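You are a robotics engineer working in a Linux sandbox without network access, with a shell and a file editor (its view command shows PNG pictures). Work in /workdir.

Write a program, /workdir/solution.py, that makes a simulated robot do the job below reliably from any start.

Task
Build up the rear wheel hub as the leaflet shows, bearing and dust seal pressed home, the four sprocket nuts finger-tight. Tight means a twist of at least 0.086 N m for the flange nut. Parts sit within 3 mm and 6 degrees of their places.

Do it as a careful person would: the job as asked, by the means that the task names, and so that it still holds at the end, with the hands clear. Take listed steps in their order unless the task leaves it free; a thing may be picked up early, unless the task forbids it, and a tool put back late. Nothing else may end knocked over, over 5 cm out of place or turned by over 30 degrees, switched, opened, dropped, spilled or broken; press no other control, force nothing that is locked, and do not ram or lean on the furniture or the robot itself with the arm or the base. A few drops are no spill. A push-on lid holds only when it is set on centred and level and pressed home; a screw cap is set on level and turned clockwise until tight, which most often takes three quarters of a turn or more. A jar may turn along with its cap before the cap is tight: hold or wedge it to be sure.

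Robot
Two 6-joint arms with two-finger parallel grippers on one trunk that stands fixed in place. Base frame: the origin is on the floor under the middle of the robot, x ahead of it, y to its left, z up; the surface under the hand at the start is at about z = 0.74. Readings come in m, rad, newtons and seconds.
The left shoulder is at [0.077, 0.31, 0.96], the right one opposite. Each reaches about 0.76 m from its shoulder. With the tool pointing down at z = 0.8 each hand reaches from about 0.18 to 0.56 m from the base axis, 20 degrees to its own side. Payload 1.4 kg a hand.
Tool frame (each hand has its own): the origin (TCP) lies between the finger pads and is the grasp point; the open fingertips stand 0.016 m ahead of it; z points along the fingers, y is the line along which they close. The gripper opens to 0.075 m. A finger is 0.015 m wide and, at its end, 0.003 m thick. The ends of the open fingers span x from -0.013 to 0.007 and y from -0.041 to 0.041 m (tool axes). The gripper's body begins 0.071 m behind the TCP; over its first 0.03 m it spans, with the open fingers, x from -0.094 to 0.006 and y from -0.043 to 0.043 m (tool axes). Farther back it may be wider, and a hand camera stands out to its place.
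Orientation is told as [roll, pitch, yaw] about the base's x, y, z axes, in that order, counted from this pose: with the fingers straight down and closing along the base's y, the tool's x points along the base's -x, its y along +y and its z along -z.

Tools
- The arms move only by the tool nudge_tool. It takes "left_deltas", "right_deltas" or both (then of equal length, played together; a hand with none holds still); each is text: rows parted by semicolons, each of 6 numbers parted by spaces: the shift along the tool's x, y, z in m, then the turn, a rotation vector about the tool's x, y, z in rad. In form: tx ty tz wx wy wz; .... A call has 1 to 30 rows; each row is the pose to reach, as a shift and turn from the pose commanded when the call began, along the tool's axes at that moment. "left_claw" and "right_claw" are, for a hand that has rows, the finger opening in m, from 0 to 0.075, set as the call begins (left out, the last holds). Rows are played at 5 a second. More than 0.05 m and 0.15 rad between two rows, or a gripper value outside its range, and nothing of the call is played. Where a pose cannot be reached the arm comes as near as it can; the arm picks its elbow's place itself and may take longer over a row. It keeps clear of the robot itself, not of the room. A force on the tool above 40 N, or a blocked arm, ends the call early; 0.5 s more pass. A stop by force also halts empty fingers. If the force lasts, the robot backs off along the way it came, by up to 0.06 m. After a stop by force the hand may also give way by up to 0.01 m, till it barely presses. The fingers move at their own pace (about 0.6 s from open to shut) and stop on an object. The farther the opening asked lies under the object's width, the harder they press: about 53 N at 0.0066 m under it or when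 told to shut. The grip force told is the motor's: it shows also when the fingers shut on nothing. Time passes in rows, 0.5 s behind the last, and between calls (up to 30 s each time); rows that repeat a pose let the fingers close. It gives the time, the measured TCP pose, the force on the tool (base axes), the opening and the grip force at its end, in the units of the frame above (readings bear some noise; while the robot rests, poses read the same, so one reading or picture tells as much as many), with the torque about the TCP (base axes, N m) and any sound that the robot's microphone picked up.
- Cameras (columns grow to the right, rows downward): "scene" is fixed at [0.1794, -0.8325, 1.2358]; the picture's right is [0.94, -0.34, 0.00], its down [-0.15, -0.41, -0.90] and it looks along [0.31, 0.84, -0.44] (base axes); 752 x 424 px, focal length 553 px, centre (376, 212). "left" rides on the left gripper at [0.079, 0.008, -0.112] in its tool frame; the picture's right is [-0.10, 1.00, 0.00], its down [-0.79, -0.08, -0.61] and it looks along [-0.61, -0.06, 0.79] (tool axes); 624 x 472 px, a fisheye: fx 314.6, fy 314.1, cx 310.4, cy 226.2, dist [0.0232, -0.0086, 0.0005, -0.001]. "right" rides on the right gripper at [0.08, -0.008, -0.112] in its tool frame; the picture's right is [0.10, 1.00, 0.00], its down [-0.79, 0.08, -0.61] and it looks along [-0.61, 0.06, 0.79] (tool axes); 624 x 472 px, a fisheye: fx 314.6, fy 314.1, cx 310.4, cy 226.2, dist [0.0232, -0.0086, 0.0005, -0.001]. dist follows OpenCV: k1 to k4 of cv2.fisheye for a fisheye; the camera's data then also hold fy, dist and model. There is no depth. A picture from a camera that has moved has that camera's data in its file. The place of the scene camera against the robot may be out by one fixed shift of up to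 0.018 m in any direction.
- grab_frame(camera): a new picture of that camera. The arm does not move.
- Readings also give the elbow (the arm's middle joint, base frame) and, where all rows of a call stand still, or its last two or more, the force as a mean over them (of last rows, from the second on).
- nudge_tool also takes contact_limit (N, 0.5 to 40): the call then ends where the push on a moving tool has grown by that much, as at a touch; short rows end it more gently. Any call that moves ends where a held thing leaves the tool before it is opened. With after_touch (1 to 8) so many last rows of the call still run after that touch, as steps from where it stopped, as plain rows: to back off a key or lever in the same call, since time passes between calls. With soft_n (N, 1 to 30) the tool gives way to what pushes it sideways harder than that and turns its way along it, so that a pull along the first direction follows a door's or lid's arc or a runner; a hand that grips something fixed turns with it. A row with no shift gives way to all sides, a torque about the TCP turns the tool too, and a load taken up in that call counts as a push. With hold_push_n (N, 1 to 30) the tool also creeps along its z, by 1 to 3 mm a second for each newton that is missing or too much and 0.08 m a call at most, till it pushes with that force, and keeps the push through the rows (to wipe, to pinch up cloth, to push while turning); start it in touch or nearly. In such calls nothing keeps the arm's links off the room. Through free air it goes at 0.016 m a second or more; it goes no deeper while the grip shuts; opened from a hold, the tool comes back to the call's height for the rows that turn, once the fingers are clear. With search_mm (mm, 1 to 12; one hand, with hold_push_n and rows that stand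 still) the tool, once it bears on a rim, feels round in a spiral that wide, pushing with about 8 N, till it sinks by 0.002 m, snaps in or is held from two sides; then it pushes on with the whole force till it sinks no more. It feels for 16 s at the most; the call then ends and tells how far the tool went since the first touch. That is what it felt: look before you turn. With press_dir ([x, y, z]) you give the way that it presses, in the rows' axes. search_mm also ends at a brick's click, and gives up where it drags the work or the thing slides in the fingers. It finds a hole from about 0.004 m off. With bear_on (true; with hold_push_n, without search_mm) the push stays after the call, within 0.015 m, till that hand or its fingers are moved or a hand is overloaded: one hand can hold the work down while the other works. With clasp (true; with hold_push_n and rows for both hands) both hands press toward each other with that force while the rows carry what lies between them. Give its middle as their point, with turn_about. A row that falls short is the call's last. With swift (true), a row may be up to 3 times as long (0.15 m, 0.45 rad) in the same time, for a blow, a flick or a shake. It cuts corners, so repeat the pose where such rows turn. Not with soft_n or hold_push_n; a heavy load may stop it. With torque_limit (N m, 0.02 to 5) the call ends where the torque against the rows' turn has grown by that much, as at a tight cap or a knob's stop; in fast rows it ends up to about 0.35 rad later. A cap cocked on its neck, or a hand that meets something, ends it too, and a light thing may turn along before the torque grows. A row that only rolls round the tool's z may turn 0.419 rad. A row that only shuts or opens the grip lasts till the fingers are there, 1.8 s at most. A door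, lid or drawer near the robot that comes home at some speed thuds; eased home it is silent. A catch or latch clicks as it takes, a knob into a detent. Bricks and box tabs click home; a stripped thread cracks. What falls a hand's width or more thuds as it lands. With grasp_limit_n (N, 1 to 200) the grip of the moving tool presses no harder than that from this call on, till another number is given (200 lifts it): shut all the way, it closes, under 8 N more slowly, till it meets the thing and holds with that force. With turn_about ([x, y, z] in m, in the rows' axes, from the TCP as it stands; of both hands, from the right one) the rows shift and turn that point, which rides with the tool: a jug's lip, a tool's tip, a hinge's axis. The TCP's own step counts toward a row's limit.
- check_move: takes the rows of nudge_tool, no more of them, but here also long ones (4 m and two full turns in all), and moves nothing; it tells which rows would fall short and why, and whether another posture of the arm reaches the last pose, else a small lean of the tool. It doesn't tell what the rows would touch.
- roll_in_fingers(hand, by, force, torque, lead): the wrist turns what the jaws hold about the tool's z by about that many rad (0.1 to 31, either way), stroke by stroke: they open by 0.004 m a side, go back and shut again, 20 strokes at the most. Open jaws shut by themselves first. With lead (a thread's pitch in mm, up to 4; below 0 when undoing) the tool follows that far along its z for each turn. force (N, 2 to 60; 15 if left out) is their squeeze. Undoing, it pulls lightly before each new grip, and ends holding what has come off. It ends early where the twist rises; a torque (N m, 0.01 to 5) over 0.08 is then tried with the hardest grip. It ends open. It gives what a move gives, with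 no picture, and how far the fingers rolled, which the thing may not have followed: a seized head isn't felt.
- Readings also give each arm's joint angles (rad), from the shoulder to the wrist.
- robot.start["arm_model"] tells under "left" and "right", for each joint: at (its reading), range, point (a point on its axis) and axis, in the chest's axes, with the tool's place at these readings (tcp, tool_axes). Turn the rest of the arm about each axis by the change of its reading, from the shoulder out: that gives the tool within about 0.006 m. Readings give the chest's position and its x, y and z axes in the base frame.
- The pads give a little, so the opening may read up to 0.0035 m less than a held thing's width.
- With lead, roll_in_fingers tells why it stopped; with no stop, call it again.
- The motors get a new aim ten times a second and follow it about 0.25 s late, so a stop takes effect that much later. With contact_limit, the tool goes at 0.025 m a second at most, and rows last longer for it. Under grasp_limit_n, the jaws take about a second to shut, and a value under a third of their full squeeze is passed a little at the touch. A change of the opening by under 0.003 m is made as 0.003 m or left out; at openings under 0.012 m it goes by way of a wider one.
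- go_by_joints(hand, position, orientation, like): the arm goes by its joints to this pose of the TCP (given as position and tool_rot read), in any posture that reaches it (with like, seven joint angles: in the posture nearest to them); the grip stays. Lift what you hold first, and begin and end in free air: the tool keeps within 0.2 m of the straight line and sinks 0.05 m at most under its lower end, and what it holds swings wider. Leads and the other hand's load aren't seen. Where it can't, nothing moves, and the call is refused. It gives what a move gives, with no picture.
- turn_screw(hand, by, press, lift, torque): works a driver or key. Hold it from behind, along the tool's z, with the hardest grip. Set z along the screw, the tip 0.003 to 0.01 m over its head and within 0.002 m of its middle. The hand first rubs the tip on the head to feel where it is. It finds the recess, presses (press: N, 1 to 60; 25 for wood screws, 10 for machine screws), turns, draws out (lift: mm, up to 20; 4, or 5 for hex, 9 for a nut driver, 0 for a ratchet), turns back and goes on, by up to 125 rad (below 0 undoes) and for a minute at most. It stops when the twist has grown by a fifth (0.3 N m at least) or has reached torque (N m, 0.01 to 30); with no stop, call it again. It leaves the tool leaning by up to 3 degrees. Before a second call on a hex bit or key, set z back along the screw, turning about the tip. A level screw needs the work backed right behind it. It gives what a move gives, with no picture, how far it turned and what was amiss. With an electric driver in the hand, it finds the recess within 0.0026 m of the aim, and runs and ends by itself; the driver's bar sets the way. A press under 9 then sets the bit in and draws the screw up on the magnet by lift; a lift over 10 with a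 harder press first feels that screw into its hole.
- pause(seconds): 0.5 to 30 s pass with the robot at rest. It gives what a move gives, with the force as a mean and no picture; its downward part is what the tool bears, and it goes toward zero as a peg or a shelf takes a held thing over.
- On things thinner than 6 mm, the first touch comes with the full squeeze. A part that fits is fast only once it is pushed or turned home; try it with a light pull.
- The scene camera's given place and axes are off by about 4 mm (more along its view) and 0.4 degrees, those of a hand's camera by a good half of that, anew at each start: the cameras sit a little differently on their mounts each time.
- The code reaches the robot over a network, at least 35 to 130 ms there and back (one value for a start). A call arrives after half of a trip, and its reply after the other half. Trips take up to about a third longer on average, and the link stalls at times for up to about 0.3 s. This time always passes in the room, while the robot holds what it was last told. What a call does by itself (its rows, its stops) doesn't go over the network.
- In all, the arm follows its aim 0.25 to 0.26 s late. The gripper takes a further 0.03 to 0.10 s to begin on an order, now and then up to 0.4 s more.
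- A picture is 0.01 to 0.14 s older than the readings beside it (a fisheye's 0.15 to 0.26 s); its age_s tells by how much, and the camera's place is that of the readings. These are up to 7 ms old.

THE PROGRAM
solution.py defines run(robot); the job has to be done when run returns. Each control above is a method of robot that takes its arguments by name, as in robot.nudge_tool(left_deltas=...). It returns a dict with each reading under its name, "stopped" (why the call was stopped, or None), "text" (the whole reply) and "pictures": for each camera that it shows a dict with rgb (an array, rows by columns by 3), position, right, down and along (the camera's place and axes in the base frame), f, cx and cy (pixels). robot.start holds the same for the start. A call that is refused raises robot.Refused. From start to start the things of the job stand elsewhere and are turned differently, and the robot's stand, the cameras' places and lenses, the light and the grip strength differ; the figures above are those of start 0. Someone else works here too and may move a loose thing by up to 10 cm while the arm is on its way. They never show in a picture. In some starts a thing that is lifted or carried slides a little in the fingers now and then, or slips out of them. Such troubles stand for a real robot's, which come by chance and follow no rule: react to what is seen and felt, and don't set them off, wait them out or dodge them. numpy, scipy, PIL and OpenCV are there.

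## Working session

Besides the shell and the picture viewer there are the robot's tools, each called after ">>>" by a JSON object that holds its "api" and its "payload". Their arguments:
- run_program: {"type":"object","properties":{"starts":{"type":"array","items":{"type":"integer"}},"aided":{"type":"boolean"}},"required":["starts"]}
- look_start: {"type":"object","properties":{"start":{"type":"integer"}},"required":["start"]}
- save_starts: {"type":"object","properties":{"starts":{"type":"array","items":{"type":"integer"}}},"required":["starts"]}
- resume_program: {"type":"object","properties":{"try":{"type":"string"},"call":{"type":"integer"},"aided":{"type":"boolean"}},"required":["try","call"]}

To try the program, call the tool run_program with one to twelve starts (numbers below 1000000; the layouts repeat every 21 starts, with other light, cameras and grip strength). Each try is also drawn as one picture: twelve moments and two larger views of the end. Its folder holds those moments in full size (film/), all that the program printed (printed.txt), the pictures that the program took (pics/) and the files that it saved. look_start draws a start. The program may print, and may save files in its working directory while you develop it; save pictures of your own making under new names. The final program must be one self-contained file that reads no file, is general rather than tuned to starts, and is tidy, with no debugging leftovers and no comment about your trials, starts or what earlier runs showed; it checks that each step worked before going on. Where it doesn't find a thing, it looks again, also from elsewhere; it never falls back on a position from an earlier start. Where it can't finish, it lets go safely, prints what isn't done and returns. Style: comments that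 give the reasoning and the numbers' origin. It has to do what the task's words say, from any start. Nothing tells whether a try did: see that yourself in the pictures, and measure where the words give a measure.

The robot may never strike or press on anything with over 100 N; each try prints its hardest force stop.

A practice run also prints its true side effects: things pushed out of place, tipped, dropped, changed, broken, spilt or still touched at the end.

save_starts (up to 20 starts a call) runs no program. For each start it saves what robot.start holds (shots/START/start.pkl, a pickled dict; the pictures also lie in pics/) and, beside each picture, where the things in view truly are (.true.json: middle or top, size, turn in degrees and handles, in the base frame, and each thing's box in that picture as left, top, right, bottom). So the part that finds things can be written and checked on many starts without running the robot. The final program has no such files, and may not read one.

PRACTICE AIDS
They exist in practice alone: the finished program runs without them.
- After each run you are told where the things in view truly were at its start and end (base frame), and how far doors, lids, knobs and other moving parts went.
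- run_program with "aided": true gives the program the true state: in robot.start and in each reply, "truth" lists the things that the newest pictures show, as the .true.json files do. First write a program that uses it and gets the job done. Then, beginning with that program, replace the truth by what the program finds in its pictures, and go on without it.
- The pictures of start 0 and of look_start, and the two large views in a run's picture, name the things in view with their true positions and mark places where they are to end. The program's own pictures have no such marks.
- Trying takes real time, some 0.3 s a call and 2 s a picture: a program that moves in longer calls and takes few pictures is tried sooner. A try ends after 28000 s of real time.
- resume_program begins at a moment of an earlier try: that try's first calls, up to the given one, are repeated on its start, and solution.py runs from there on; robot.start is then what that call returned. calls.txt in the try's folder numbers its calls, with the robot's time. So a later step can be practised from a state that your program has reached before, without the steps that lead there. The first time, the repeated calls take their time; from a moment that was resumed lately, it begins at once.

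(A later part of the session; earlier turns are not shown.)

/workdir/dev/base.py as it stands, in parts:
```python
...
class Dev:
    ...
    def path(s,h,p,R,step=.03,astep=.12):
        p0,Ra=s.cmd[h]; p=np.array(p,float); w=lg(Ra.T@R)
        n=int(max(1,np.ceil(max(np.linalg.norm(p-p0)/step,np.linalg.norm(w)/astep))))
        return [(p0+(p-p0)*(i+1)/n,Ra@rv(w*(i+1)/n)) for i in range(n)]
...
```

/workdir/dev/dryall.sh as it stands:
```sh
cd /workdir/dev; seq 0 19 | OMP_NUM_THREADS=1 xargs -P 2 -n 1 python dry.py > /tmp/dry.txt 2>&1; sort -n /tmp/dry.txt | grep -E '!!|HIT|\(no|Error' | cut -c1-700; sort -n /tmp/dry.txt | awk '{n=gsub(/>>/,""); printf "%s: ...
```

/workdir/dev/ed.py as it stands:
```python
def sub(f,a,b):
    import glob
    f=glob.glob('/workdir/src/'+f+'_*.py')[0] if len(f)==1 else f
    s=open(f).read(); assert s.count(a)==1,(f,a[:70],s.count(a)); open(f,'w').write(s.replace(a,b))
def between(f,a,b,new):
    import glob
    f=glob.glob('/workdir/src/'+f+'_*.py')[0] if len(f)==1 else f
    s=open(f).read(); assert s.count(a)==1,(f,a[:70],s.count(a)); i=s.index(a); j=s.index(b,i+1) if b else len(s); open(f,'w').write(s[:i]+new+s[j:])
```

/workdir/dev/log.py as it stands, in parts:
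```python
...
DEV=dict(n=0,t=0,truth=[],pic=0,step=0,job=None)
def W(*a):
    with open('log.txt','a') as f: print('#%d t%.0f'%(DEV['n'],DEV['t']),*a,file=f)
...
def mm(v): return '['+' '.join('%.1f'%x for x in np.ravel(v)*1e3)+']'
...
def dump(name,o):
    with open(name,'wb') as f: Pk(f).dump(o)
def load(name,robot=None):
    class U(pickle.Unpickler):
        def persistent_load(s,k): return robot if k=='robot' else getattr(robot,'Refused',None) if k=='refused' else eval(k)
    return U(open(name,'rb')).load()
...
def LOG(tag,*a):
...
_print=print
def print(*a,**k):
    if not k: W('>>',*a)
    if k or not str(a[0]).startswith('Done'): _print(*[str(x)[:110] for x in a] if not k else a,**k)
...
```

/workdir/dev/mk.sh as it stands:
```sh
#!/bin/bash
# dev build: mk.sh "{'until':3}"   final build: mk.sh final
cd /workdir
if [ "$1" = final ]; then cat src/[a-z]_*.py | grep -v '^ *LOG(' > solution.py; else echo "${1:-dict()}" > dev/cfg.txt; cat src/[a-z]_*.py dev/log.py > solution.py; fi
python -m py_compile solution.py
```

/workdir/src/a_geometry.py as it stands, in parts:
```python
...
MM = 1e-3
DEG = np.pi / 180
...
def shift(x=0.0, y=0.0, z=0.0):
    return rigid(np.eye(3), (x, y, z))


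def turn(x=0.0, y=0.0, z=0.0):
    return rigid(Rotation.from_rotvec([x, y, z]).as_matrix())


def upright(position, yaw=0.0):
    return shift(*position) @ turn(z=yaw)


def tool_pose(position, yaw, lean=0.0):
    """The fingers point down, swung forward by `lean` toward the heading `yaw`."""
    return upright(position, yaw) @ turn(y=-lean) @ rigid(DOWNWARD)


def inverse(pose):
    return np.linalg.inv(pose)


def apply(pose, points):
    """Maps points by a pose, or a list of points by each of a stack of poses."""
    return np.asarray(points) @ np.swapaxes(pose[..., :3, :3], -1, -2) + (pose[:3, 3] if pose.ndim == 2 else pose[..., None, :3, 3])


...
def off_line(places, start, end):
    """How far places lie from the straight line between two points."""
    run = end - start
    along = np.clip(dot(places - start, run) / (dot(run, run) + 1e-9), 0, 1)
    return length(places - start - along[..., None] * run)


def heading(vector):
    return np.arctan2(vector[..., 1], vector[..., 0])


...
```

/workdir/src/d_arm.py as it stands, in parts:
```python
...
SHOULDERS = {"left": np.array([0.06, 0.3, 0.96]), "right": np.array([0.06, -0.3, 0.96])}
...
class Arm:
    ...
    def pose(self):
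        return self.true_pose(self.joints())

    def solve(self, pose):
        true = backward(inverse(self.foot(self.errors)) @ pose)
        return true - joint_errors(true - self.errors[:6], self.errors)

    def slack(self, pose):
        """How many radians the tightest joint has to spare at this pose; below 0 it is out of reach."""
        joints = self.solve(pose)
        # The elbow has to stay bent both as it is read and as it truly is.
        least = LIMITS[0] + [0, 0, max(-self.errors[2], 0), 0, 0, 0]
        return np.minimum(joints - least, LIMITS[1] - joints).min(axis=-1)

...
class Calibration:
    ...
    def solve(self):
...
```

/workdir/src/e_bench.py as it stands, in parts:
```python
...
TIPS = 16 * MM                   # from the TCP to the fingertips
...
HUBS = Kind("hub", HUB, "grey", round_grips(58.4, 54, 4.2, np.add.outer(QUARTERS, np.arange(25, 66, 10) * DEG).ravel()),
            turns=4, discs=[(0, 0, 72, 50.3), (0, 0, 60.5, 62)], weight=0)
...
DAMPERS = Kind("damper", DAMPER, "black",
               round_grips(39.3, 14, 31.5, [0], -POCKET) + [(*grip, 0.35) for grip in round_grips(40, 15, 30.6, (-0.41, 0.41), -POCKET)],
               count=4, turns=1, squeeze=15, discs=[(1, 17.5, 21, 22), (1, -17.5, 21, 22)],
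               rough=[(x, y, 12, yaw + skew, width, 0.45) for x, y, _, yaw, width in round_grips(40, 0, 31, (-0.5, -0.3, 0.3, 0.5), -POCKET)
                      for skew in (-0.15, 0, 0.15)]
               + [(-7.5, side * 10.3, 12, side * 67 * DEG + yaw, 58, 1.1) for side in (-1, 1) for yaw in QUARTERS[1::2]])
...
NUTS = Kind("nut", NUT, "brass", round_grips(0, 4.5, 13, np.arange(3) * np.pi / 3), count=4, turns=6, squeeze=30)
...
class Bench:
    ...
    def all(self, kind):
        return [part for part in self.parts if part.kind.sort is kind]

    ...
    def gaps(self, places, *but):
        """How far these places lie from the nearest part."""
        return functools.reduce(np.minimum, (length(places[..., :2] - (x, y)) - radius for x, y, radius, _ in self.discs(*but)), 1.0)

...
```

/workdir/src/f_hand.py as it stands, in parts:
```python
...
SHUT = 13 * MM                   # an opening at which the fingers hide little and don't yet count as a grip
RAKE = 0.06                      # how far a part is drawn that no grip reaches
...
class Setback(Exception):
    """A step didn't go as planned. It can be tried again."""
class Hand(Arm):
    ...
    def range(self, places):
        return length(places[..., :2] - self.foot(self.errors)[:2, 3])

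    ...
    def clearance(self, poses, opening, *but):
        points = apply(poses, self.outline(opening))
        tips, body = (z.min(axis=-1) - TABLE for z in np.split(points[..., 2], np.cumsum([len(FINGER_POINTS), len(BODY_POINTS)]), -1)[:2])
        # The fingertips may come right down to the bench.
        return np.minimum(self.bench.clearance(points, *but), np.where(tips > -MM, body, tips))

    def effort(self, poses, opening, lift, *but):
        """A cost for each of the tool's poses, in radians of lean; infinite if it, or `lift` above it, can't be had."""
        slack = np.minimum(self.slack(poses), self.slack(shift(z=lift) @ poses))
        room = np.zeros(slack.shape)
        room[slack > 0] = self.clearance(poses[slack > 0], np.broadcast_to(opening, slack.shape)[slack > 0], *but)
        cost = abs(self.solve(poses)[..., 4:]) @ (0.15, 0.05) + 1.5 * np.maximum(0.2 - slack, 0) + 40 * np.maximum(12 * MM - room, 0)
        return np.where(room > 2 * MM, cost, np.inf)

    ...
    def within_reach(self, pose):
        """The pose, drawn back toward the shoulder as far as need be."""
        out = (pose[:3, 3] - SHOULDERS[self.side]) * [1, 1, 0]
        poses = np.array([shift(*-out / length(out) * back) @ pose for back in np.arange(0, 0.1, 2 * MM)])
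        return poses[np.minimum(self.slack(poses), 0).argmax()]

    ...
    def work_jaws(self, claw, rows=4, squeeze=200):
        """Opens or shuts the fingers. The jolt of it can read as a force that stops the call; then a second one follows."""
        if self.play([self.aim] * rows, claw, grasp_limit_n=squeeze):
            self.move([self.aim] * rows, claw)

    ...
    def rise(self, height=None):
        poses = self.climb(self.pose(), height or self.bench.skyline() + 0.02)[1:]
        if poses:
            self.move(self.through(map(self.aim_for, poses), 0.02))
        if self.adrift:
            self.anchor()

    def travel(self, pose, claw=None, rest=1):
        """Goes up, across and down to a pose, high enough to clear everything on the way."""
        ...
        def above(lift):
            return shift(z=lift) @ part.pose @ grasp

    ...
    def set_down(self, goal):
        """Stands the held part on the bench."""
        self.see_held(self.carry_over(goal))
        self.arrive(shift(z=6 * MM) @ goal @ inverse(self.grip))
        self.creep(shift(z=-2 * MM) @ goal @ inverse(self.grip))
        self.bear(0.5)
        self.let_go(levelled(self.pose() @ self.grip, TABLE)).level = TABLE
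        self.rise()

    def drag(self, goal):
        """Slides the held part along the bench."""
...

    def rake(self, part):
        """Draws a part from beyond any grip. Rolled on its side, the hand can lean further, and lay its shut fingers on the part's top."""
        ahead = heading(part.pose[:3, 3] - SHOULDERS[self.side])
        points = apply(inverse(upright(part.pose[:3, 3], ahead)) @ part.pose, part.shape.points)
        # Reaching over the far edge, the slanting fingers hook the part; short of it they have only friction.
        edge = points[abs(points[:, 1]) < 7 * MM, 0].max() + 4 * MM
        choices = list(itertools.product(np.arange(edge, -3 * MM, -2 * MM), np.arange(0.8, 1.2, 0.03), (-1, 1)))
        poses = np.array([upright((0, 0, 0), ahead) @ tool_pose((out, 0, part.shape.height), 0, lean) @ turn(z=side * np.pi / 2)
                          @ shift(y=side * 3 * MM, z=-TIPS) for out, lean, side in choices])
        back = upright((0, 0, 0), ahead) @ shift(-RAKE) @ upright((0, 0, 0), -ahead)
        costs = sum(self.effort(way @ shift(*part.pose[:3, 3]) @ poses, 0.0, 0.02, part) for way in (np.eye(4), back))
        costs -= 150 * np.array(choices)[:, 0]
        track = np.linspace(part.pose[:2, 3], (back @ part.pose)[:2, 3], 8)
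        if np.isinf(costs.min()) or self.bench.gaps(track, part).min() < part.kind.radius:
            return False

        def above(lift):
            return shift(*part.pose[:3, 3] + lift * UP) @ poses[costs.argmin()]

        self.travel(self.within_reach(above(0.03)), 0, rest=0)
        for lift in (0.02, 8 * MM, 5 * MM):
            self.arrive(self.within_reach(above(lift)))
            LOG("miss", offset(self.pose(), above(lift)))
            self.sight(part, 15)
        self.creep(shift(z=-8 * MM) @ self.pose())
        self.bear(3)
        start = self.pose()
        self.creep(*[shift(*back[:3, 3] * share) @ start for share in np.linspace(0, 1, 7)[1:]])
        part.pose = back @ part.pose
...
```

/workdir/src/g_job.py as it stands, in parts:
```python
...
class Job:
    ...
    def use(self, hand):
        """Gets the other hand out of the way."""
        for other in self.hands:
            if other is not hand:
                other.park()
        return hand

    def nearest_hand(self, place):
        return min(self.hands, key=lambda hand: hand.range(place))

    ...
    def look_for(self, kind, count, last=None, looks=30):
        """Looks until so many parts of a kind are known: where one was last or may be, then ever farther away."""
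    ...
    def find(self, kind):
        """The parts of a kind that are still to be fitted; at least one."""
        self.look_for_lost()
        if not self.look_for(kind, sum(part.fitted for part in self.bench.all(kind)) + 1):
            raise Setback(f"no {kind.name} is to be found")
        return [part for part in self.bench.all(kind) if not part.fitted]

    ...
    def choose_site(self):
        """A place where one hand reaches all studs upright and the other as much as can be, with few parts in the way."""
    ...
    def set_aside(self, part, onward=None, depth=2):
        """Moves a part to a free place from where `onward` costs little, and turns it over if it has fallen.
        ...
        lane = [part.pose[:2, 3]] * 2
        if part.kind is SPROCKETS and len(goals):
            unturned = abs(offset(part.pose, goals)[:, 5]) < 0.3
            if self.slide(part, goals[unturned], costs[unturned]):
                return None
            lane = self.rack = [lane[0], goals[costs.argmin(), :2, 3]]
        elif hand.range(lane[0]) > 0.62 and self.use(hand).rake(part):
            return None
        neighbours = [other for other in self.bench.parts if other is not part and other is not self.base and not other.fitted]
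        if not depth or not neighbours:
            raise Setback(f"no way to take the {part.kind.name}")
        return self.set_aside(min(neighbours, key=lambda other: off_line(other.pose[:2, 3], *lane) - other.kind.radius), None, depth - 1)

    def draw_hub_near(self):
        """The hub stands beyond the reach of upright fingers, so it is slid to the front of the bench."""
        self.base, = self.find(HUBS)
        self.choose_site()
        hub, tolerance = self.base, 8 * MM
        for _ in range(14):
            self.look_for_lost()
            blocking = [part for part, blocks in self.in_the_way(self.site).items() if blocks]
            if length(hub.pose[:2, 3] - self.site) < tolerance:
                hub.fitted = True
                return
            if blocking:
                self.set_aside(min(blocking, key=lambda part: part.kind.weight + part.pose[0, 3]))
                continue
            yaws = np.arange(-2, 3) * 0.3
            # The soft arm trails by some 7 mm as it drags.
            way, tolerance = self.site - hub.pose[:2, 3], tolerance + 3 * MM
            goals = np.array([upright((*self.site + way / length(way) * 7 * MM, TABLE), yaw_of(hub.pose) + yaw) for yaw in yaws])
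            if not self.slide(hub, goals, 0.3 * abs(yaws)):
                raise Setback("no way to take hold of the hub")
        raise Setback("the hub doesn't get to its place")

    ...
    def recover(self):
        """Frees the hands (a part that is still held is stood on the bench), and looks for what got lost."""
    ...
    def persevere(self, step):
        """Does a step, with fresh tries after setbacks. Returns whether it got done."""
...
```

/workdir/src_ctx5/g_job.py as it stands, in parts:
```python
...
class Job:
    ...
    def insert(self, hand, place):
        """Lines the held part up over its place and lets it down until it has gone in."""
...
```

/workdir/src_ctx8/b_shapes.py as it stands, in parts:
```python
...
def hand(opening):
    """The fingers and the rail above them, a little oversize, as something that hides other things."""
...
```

```bash
cd /workdir/dev; cat > t46.py <<'EOF'
from off import *
S=load('/workdir/runs/041_start24/ck13.pkl',NoRobot); J=S['job']; B=J.bench; h=J.hands[0]
part=[p for p in B.parts if p.kind is NUTS and not p.fitted][0]
ahead = heading(part.pose[:3, 3] - SHOULDERS[h.side])
for op in (0,.03,.05,.075):
 for side in (-1,1):
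  for roll in (90,70,110):
    ch=list(itertools.product(np.arange(20,-10,-1.),np.arange(.9,1.55,.03),np.arange(-.4,.41,.08)))
    P=np.array([shift(*part.pose[:3,3])@upright((0,0,0),ahead)@tool_pose((out*MM,0,part.shape.height),yaw,lean)@turn(z=side*roll*DEG)@shift(y=side*(3*MM+op/2),z=-TIPS) for out,lean,yaw in ch])
    ok=(h.slack(P)>0)&(h.slack(shift(z=.02)@P)>0)&(h.clearance(P,op,part)>2*MM)
    i=ok.argmax(); print(op,side,roll,np.round(ch[i],2) if ok.any() else None,np.round(h.solve(P[i]),2),'%.1f'%(1e3*h.clearance(P[i:i+1],op,part)[0]))
EOF
python t46.py
```

```text
0 -1 90 [0.   1.14 0.24] [-0.3   1.58  0.62 -0.17 -0.19 -1.7 ] 3.2
0 -1 70 [0.   1.2  0.24] [-0.31  1.58  0.62 -0.23 -0.2  -1.34] 3.0
0 -1 110 None [-0.16  1.66  0.24  0.44  0.45 -1.58] -0.4
0 1 90 [ 0.    1.14 -0.24] [-0.32  1.58  0.62 -0.17  0.24  1.64] 3.2
0 1 70 [ 0.    1.2  -0.24] [-0.31  1.58  0.62 -0.23  0.25  1.28] 3.0
0 1 110 None [-0.28  1.67  0.24  0.39  0.36  2.17] -0.4
0.03 -1 90 [5.   1.32 0.24] [-0.31  1.64  0.62 -0.41 -0.2  -1.66] 3.4
0.03 -1 70 [4.   1.35 0.16] [-0.3   1.63  0.61 -0.43 -0.12 -1.28] 2.9
0.03 -1 110 None [-0.16  1.64  0.24  0.46  0.45 -1.58] 6.6
0.03 1 90 [ 5.    1.32 -0.24] [-0.31  1.64  0.62 -0.41  0.25  1.6 ] 3.4
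0.03 1 70 [ 4.    1.35 -0.24] [-0.3   1.63  0.61 -0.43  0.27  1.25] 2.9
0.03 1 110 None [-0.29  1.65  0.24  0.41  0.35  2.16] 10.6
0.05 -1 90 [6.   1.35 0.24] [-0.31  1.64  0.61 -0.44 -0.21 -1.65] 10.9
0.05 -1 70 [5.   1.41 0.16] [-0.3   1.64  0.62 -0.51 -0.13 -1.27] 6.9
0.05 -1 110 None [-0.16  1.63  0.24  0.47  0.45 -1.58] 0.5
0.05 1 90 [ 6.    1.35 -0.24] [-0.31  1.64  0.61 -0.44  0.26  1.6 ] 10.9
0.05 1 70 [ 5.    1.41 -0.16] [-0.32  1.64  0.62 -0.51  0.18  1.22] 6.9
0.05 1 110 [-5.    1.08 -0.24] [-0.33  1.54  0.62 -0.07  0.22  2.  ] 2.7
0.075 -1 90 [7.   1.38 0.24] [-0.31  1.63  0.62 -0.46 -0.21 -1.64] 21.0
0.075 -1 70 [6.   1.44 0.16] [-0.31  1.63  0.62 -0.53 -0.13 -1.27] 15.9
0.075 -1 110 [-2.    1.17  0.16] [-0.26  1.56  0.62 -0.19 -0.08 -1.99] 6.0
0.075 1 90 [ 7.    1.38 -0.24] [-0.31  1.63  0.62 -0.46  0.26  1.59] 21.0
0.075 1 70 [ 6.    1.44 -0.16] [-0.31  1.63  0.62 -0.53  0.18  1.22] 15.9
0.075 1 110 [ 0.    1.17 -0.24] [-0.34  1.56  0.63 -0.19  0.22  1.98] 6.0
```

```bash
cd /workdir; cat > /tmp/e6.py <<'EOF'
import sys; sys.path.insert(0,'/workdir/dev')
from ed import *
between('f','    def rake(self, part):','        track = np.linspace(',
'''    def rake(self, part):
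        """Draws a part from beyond any grip. Rolled on its side, the open hand lies almost flat, with its lower finger on the part's top."""
        ahead, claw = heading(part.pose[:3, 3] - SHOULDERS[self.side]), 0.05
        points = apply(inverse(upright(part.pose[:3, 3], ahead)) @ part.pose, part.shape.points)
        # Reaching over the far edge, the slanting finger hooks the part; short of it there is only friction.
        edge = points[abs(points[:, 1]) < 7 * MM, 0].max() + 4 * MM
        choices = list(itertools.product(np.arange(edge, -3 * MM, -2 * MM), np.arange(0.8, 1.4, 0.03), (-1, 1)))
        # The fingertips stand 0.24 rad off the wrist's axis. Swung by as much, they reach farthest.
        poses = np.array([upright((0, 0, 0), ahead) @ tool_pose((out, 0, part.shape.height), -0.24 * side, lean) @ turn(z=side * np.pi / 2)
                          @ shift(y=side * (claw / 2 + 3 * MM), z=-TIPS) for out, lean, side in choices])
        back = upright((0, 0, 0), ahead) @ shift(-RAKE) @ upright((0, 0, 0), -ahead)
        costs = sum(self.effort(way @ shift(*part.pose[:3, 3]) @ poses, claw, 0.02, part) for way in (np.eye(4), back))
        costs += np.array(choices) @ (-150, 1, 0)
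''')
sub('f','        self.travel(self.within_reach(above(0.03)), 0, rest=0)\n','        LOG("rake", part.kind.name, np.array(choices[costs.argmin()]), self.range(part.pose[:2, 3]))\n        self.travel(self.within_reach(above(0.03)), claw, rest=0)\n')
sub('f','''        self.rise()
        self.work_jaws(SHUT)
        return True''','''        self.rise()
        return True''')
between('g','        neighbours = [other for other in self.bench.parts if other is not part','    def draw_hub_near','''        gaps = {other: off_line(other.pose[:2, 3], *lane) - other.kind.radius for other in self.bench.parts
                if other is not part and other is not self.base and not other.fitted}
        # What lies farther off than the hand is long can't be what hinders it.
        if not depth or min(gaps.values(), default=1) > part.kind.radius + 0.15:
            raise Setback(f"no way to take the {part.kind.name}")
        return self.set_aside(min(gaps, key=gaps.get), None, depth - 1)

''')
EOF
python /tmp/e6.py; cat > dev/y5.py <<'EOF'
try:
    job.persevere(job.get_bearings); job.base,=job.find(HUBS); job.choose_site()
    r=job.hands[0].readings; r.pop('pictures',None); dump('ck01.pkl',dict(job=job,n=DEV['n'],step=1)); W('CHECKPOINT',1)
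    def rng(p): return min(h.range(p.pose[:2,3]) for h in job.hands)
    kind=NUTS if int(os.getcwd().split('start')[-1])%21==3 else DAMPERS
    job.look_for(kind,4)
    for i in range(3):
        part=max(job.bench.all(kind),key=rng); hand=job.use(job.nearest_hand(part.pose[:2,3]))
        print('range %.3f'%rng(part),mm(part.pose[:2,3]),'posture',kind.postures.index(part.kind))
        if rng(part)<.64: break
        try: print(hand.rake(part))
        except Setback as e: print('Setback',e)
        job.recover()
    job.persevere(job.withdraw)
except Exception: _print(traceback.format_exc()[-700:]); W(traceback.format_exc())
EOF
dev/mk.sh "dict(exp='y5.py')"; bash dev/dryall.sh
```

```text
3 10s rows 3623 site[ .46 -.18] c8.2 from[.65 .05] >>car.r(.0,.4) ==hub.l(.7,.8) >>tub.l(.0,.7) tub.r(.0,.0) bea.r(.4,.5) >>dam.r(.7,2.2) dam.r(.0,.1) >>dam.l(.4,2.3) dam.r(.0,.4) >>dam.l(.4,2.4) dam.r(.0,.4) >>dam.l(.8,3.5) dam.r(.0,.6) car.r(.0,.1) ==spr.r(.6,2.4) spr.r(.0,.3) nut.r(.0,.1) nut.r(.0,.4) nut.r(.0,.5) HIT-2 HIT-2 HIT-3 raked HIT-3 raked >>nut.l(.7,1.4) nut.r(.0,.1) >>sea.l(.0,1.1) sea.r(.0,.4) >>col.l(.9,1.5) col.r(.0,.0)
13 9s rows 3456 site[ .46 -.2 ] c9.4 from[.67 .03] >>nut.r(.1,.3) >>car.r(.0,.5) ==hub.l(.8,.9) tub.r(.0,.2) >>bea.l(.0,1.1) bea.r(.0,.1) >>dam.l(.0,2.1) dam.r(.4,.4) >>dam.l(.8,2.7) dam.r(.4,.4) >>dam.l(.0,2.1) dam.r(.4,.5) HIT-0 HIT-0 HIT-3 raked >>dam.l(.8,3.5) dam.r(.4,.5) car.r(.0,.1) ==spr.r(.7,2.1) spr.r(.0,.3) nut.r(.0,.1) nut.r(.0,.1) nut.r(.0,.1) nut.r(.0,.5) sea.r(.0,.4) >>col.l(.4,.8) col.r(.0,.0)
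0:4 1:2 2:6 3:9 4:5 5:6 6:8 7:3 8:3 9:3 10:3 11:4 12:4 13:8 14:4 15:1 16:4 17:4 18:4 19:4 
```

>>> {"api": "run_program", "payload": {"starts": [3,24,45,66,13,55], "aided": true}}

```text
start 3: the program ran to its end; ended at 146 s after 58 calls; force stops 0; side effects: none; picture: runs/043_start3/film.png
truly, at the start (base frame, m): rear wheel hub middle [0.648, 0.052, 0.771], turned -172.0 degrees; black distance tube middle [0.511, 0.258, 0.757], turned 60.0 degrees; rubber damper middle [0.687, 0.421, 0.751], turned 26.0 degrees; rubber damper middle [0.513, 0.17, 0.751], turned 8.0 degrees; rubber damper middle [0.606, 0.227, 0.751], turned -144.0 degrees; rubber damper middle [0.556, 0.368, 0.751], turned 145.0 degrees; sprocket carrier middle [0.468, -0.155, 0.761], turned 86.0 degrees; chain sprocket middle [0.663, -0.239, 0.75], turned -74.0 degrees; silver axle collar middle [0.743, 0.25, 0.751], turned 21.0 degrees; wheel bearing middle [0.475, 0.077, 0.746], turned -12.0 degrees; green dust seal middle [0.441, 0.205, 0.744], turned 75.0 degrees; flange nut middle [0.528, -0.248, 0.746], turned 128.0 degrees; flange nut middle [0.464, 0.018, 0.746], turned -167.0 degrees; flange nut middle [0.535, -0.349, 0.746], turned -96.0 degrees
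truly, at the end (base frame, m): rear wheel hub middle [0.648, 0.052, 0.771], turned -172.0 degrees; black distance tube middle [0.511, 0.258, 0.757], turned 60.0 degrees; rubber damper middle [0.687, 0.421, 0.751], turned 26.0 degrees; rubber damper middle [0.513, 0.17, 0.751], turned 8.0 degrees; rubber damper middle [0.606, 0.227, 0.751], turned -144.0 degrees; rubber damper middle [0.556, 0.368, 0.751], turned 145.0 degrees; sprocket carrier middle [0.468, -0.155, 0.761], turned 86.0 degrees; chain sprocket middle [0.663, -0.239, 0.75], turned -74.0 degrees; silver axle collar middle [0.743, 0.25, 0.751], turned 21.0 degrees; wheel bearing middle [0.475, 0.077, 0.746], turned -12.0 degrees; green dust seal middle [0.441, 0.205, 0.744], turned 75.0 degrees; flange nut middle [0.528, -0.248, 0.746], turned 128.0 degrees; flange nut middle [0.464, 0.018, 0.746], turned -167.0 degrees; flange nut middle [0.762, 0.066, 0.746], turned 103.0 degrees; flange nut middle [0.535, -0.349, 0.746], turned -96.0 degrees
range 0.750 [770.0 68.3] posture 0
False
range 0.750 [770.0 68.3] posture 0
False
range 0.750 [770.0 68.3] posture 0
False

start 24: the program ran to its end; ended at 142 s after 58 calls; force stops 0; side effects: none; picture: runs/043_start24/film.png
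truly, at the start (base frame, m): rear wheel hub middle [0.648, 0.053, 0.771], turned -172.0 degrees; black distance tube middle [0.511, 0.258, 0.757], turned 60.0 degrees; rubber damper middle [0.687, 0.422, 0.751], turned 26.0 degrees; rubber damper middle [0.513, 0.17, 0.751], turned 8.0 degrees; rubber damper middle [0.606, 0.227, 0.751], turned -144.0 degrees; rubber damper middle [0.555, 0.368, 0.751], turned 145.0 degrees; sprocket carrier middle [0.468, -0.155, 0.761], turned 86.0 degrees; chain sprocket middle [0.663, -0.239, 0.75], turned -74.0 degrees; silver axle collar middle [0.742, 0.25, 0.751], turned 21.0 degrees; wheel bearing middle [0.475, 0.078, 0.746], turned -12.0 degrees; green dust seal middle [0.441, 0.205, 0.744], turned 75.0 degrees; flange nut middle [0.528, -0.247, 0.746], turned 128.0 degrees; flange nut middle [0.464, 0.018, 0.746], turned -167.0 degrees; flange nut middle [0.762, 0.066, 0.746], turned 103.0 degrees; flange nut middle [0.535, -0.349, 0.746], turned -96.0 degrees
truly, at the end (base frame, m): rear wheel hub middle [0.648, 0.053, 0.771], turned -172.0 degrees; black distance tube middle [0.511, 0.258, 0.757], turned 60.0 degrees; rubber damper middle [0.687, 0.422, 0.751], turned 26.0 degrees; rubber damper middle [0.513, 0.17, 0.751], turned 8.0 degrees; rubber damper middle [0.606, 0.227, 0.751], turned -144.0 degrees; rubber damper middle [0.555, 0.368, 0.751], turned 145.0 degrees; sprocket carrier middle [0.468, -0.155, 0.761], turned 86.0 degrees; chain sprocket middle [0.663, -0.239, 0.75], turned -74.0 degrees; silver axle collar middle [0.742, 0.25, 0.751], turned 21.0 degrees; wheel bearing middle [0.475, 0.078, 0.746], turned -12.0 degrees; green dust seal middle [0.441, 0.205, 0.744], turned 75.0 degrees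; flange nut middle [0.528, -0.247, 0.746], turned 128.0 degrees; flange nut middle [0.464, 0.018, 0.746], turned -167.0 degrees; flange nut middle [0.762, 0.066, 0.746], turned 103.0 degrees; flange nut middle [0.535, -0.349, 0.746], turned -96.0 degrees
range 0.751 [770.6 67.8] posture 0
False
range 0.751 [770.6 67.8] posture 0
False
range 0.751 [770.6 67.8] posture 0
False

start 45: the program ran to its end; ended at 143 s after 58 calls; force stops 0; side effects: none; picture: runs/043_start45/film.png
truly, at the start (base frame, m): rear wheel hub middle [0.648, 0.053, 0.771], turned -172.0 degrees; black distance tube middle [0.511, 0.258, 0.757], turned 60.0 degrees; rubber damper middle [0.687, 0.422, 0.751], turned 26.0 degrees; rubber damper middle [0.513, 0.17, 0.751], turned 8.0 degrees; rubber damper middle [0.606, 0.227, 0.751], turned -144.0 degrees; rubber damper middle [0.555, 0.368, 0.751], turned 145.0 degrees; sprocket carrier middle [0.468, -0.155, 0.761], turned 86.0 degrees; chain sprocket middle [0.663, -0.239, 0.75], turned -74.0 degrees; silver axle collar middle [0.742, 0.25, 0.751], turned 21.0 degrees; wheel bearing middle [0.475, 0.078, 0.746], turned -12.0 degrees; green dust seal middle [0.441, 0.205, 0.744], turned 75.0 degrees; flange nut middle [0.528, -0.247, 0.746], turned 128.0 degrees; flange nut middle [0.464, 0.018, 0.746], turned -167.0 degrees; flange nut middle [0.762, 0.066, 0.746], turned 103.0 degrees; flange nut middle [0.535, -0.349, 0.746], turned -96.0 degrees
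truly, at the end (base frame, m): rear wheel hub middle [0.648, 0.053, 0.771], turned -172.0 degrees; black distance tube middle [0.511, 0.258, 0.757], turned 60.0 degrees; rubber damper middle [0.687, 0.422, 0.751], turned 26.0 degrees; rubber damper middle [0.513, 0.17, 0.751], turned 8.0 degrees; rubber damper middle [0.606, 0.227, 0.751], turned -144.0 degrees; rubber damper middle [0.555, 0.368, 0.751], turned 145.0 degrees; sprocket carrier middle [0.468, -0.155, 0.761], turned 86.0 degrees; chain sprocket middle [0.663, -0.239, 0.75], turned -74.0 degrees; silver axle collar middle [0.742, 0.25, 0.751], turned 21.0 degrees; wheel bearing middle [0.475, 0.078, 0.746], turned -12.0 degrees; green dust seal middle [0.441, 0.205, 0.744], turned 75.0 degrees; flange nut middle [0.528, -0.247, 0.746], turned 128.0 degrees; flange nut middle [0.464, 0.018, 0.746], turned -167.0 degrees; flange nut middle [0.762, 0.066, 0.746], turned 103.0 degrees; flange nut middle [0.535, -0.349, 0.746], turned -96.0 degrees
range 0.751 [770.8 67.9] posture 0
False
range 0.751 [770.8 67.9] posture 0
False
range 0.751 [770.8 67.9] posture 0
False

start 66: the program ran to its end; ended at 145 s after 57 calls; force stops 0; side effects: none; picture: runs/043_start66/film.png
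truly, at the start (base frame, m): rear wheel hub middle [0.648, 0.052, 0.771], turned -172.0 degrees; black distance tube middle [0.511, 0.258, 0.757], turned 60.0 degrees; rubber damper middle [0.687, 0.421, 0.751], turned 26.0 degrees; rubber damper middle [0.513, 0.17, 0.751], turned 8.0 degrees; rubber damper middle [0.606, 0.227, 0.751], turned -144.0 degrees; rubber damper middle [0.556, 0.368, 0.751], turned 145.0 degrees; sprocket carrier middle [0.468, -0.155, 0.761], turned 86.0 degrees; chain sprocket middle [0.663, -0.239, 0.75], turned -74.0 degrees; silver axle collar middle [0.743, 0.25, 0.751], turned 21.0 degrees; wheel bearing middle [0.475, 0.077, 0.746], turned -12.0 degrees; green dust seal middle [0.441, 0.205, 0.744], turned 75.0 degrees; flange nut middle [0.528, -0.248, 0.746], turned 128.0 degrees; flange nut middle [0.464, 0.018, 0.746], turned -167.0 degrees; flange nut middle [0.762, 0.066, 0.746], turned 103.0 degrees; flange nut middle [0.535, -0.349, 0.746], turned -96.0 degrees
truly, at the end (base frame, m): rear wheel hub middle [0.648, 0.052, 0.771], turned -172.0 degrees; black distance tube middle [0.511, 0.258, 0.757], turned 60.0 degrees; rubber damper middle [0.687, 0.421, 0.751], turned 26.0 degrees; rubber damper middle [0.513, 0.17, 0.751], turned 8.0 degrees; rubber damper middle [0.606, 0.227, 0.751], turned -144.0 degrees; rubber damper middle [0.556, 0.368, 0.751], turned 145.0 degrees; sprocket carrier middle [0.468, -0.155, 0.761], turned 86.0 degrees; chain sprocket middle [0.663, -0.239, 0.75], turned -74.0 degrees; silver axle collar middle [0.743, 0.25, 0.751], turned 21.0 degrees; wheel bearing middle [0.475, 0.077, 0.746], turned -12.0 degrees; green dust seal middle [0.441, 0.205, 0.744], turned 75.0 degrees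; flange nut middle [0.528, -0.248, 0.746], turned 128.0 degrees; flange nut middle [0.464, 0.018, 0.746], turned -167.0 degrees; flange nut middle [0.762, 0.066, 0.746], turned 103.0 degrees; flange nut middle [0.535, -0.349, 0.746], turned -96.0 degrees
range 0.750 [770.1 67.6] posture 0
False
range 0.750 [770.1 67.6] posture 0
False
range 0.750 [770.1 67.6] posture 0
False

start 13: the program ran to its end; ended at 169 s after 72 calls; force stops 0; side effects: none; picture: runs/043_start13/film.png
truly, at the start (base frame, m): rear wheel hub middle [0.671, 0.026, 0.771], turned -178.0 degrees; black distance tube middle [0.447, 0.062, 0.757], turned -25.0 degrees; rubber damper middle [0.539, 0.187, 0.751], turned -172.0 degrees; rubber damper middle [0.477, 0.268, 0.751], turned -82.0 degrees; rubber damper middle [0.693, 0.194, 0.751], turned 100.0 degrees; rubber damper middle [0.756, 0.315, 0.751], turned -160.0 degrees; sprocket carrier middle [0.525, -0.174, 0.761], turned -87.0 degrees; chain sprocket middle [0.703, -0.175, 0.752], turned -70.0 degrees; silver axle collar middle [0.615, 0.317, 0.751], turned 51.0 degrees; wheel bearing middle [0.448, 0.116, 0.746], turned 55.0 degrees; green dust seal middle [0.498, 0.009, 0.744], turned 0.0 degrees; flange nut middle [0.459, -0.065, 0.746], turned -103.0 degrees; flange nut middle [0.455, -0.309, 0.746], turned 27.0 degrees; flange nut middle [0.498, -0.077, 0.746], turned -84.0 degrees; flange nut middle [0.525, -0.32, 0.746], turned -148.0 degrees
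truly, at the end (base frame, m): rear wheel hub middle [0.671, 0.026, 0.771], turned -178.0 degrees; black distance tube middle [0.447, 0.062, 0.757], turned -25.0 degrees; rubber damper middle [0.539, 0.187, 0.751], turned -172.0 degrees; rubber damper middle [0.477, 0.268, 0.751], turned -82.0 degrees; rubber damper middle [0.693, 0.194, 0.751], turned 100.0 degrees; rubber damper middle [0.704, 0.313, 0.751], turned -167.0 degrees; sprocket carrier middle [0.525, -0.174, 0.761], turned -87.0 degrees; chain sprocket middle [0.703, -0.175, 0.752], turned -70.0 degrees; silver axle collar middle [0.615, 0.317, 0.751], turned 51.0 degrees; wheel bearing middle [0.448, 0.116, 0.746], turned 55.0 degrees; green dust seal middle [0.498, 0.009, 0.744], turned 0.0 degrees; flange nut middle [0.459, -0.065, 0.746], turned -103.0 degrees; flange nut middle [0.455, -0.309, 0.746], turned 27.0 degrees; flange nut middle [0.498, -0.077, 0.746], turned -84.0 degrees; flange nut middle [0.525, -0.32, 0.746], turned -148.0 degrees
range 0.711 [765.6 306.1] posture 0
True
range 0.659 [713.3 306.0] posture 0
False
range 0.659 [713.3 306.0] posture 0
False

start 55: the program ran to its end; ended at 173 s after 73 calls; force stops 0; side effects: none; picture: runs/043_start55/film.png
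truly, at the start (base frame, m): rear wheel hub middle [0.671, 0.026, 0.771], turned -178.0 degrees; black distance tube middle [0.447, 0.062, 0.757], turned -25.0 degrees; rubber damper middle [0.539, 0.187, 0.751], turned -172.0 degrees; rubber damper middle [0.477, 0.268, 0.751], turned -82.0 degrees; rubber damper middle [0.693, 0.193, 0.751], turned 100.0 degrees; rubber damper middle [0.756, 0.314, 0.751], turned -160.0 degrees; sprocket carrier middle [0.525, -0.174, 0.761], turned -87.0 degrees; chain sprocket middle [0.703, -0.175, 0.752], turned -70.0 degrees; silver axle collar middle [0.615, 0.316, 0.751], turned 51.0 degrees; wheel bearing middle [0.448, 0.116, 0.746], turned 55.0 degrees; green dust seal middle [0.498, 0.009, 0.744], turned 0.0 degrees; flange nut middle [0.459, -0.065, 0.746], turned -103.0 degrees; flange nut middle [0.455, -0.309, 0.746], turned 27.0 degrees; flange nut middle [0.497, -0.078, 0.746], turned -84.0 degrees; flange nut middle [0.524, -0.32, 0.746], turned -148.0 degrees
truly, at the end (base frame, m): rear wheel hub middle [0.671, 0.026, 0.771], turned -178.0 degrees; black distance tube middle [0.447, 0.062, 0.757], turned -25.0 degrees; rubber damper middle [0.539, 0.187, 0.751], turned -172.0 degrees; rubber damper middle [0.477, 0.268, 0.751], turned -82.0 degrees; rubber damper middle [0.693, 0.193, 0.751], turned 100.0 degrees; rubber damper middle [0.703, 0.313, 0.751], turned -165.0 degrees; sprocket carrier middle [0.525, -0.174, 0.761], turned -87.0 degrees; chain sprocket middle [0.703, -0.175, 0.752], turned -70.0 degrees; silver axle collar middle [0.615, 0.316, 0.751], turned 51.0 degrees; wheel bearing middle [0.448, 0.116, 0.746], turned 55.0 degrees; green dust seal middle [0.498, 0.009, 0.744], turned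 0.0 degrees; flange nut middle [0.459, -0.065, 0.746], turned -103.0 degrees; flange nut middle [0.455, -0.309, 0.746], turned 27.0 degrees; flange nut middle [0.497, -0.078, 0.746], turned -84.0 degrees; flange nut middle [0.524, -0.32, 0.746], turned -148.0 degrees
range 0.711 [765.7 304.0] posture 0
True
range 0.657 [712.2 302.8] posture 0
False
range 0.657 [712.2 302.8] posture 0
False
```

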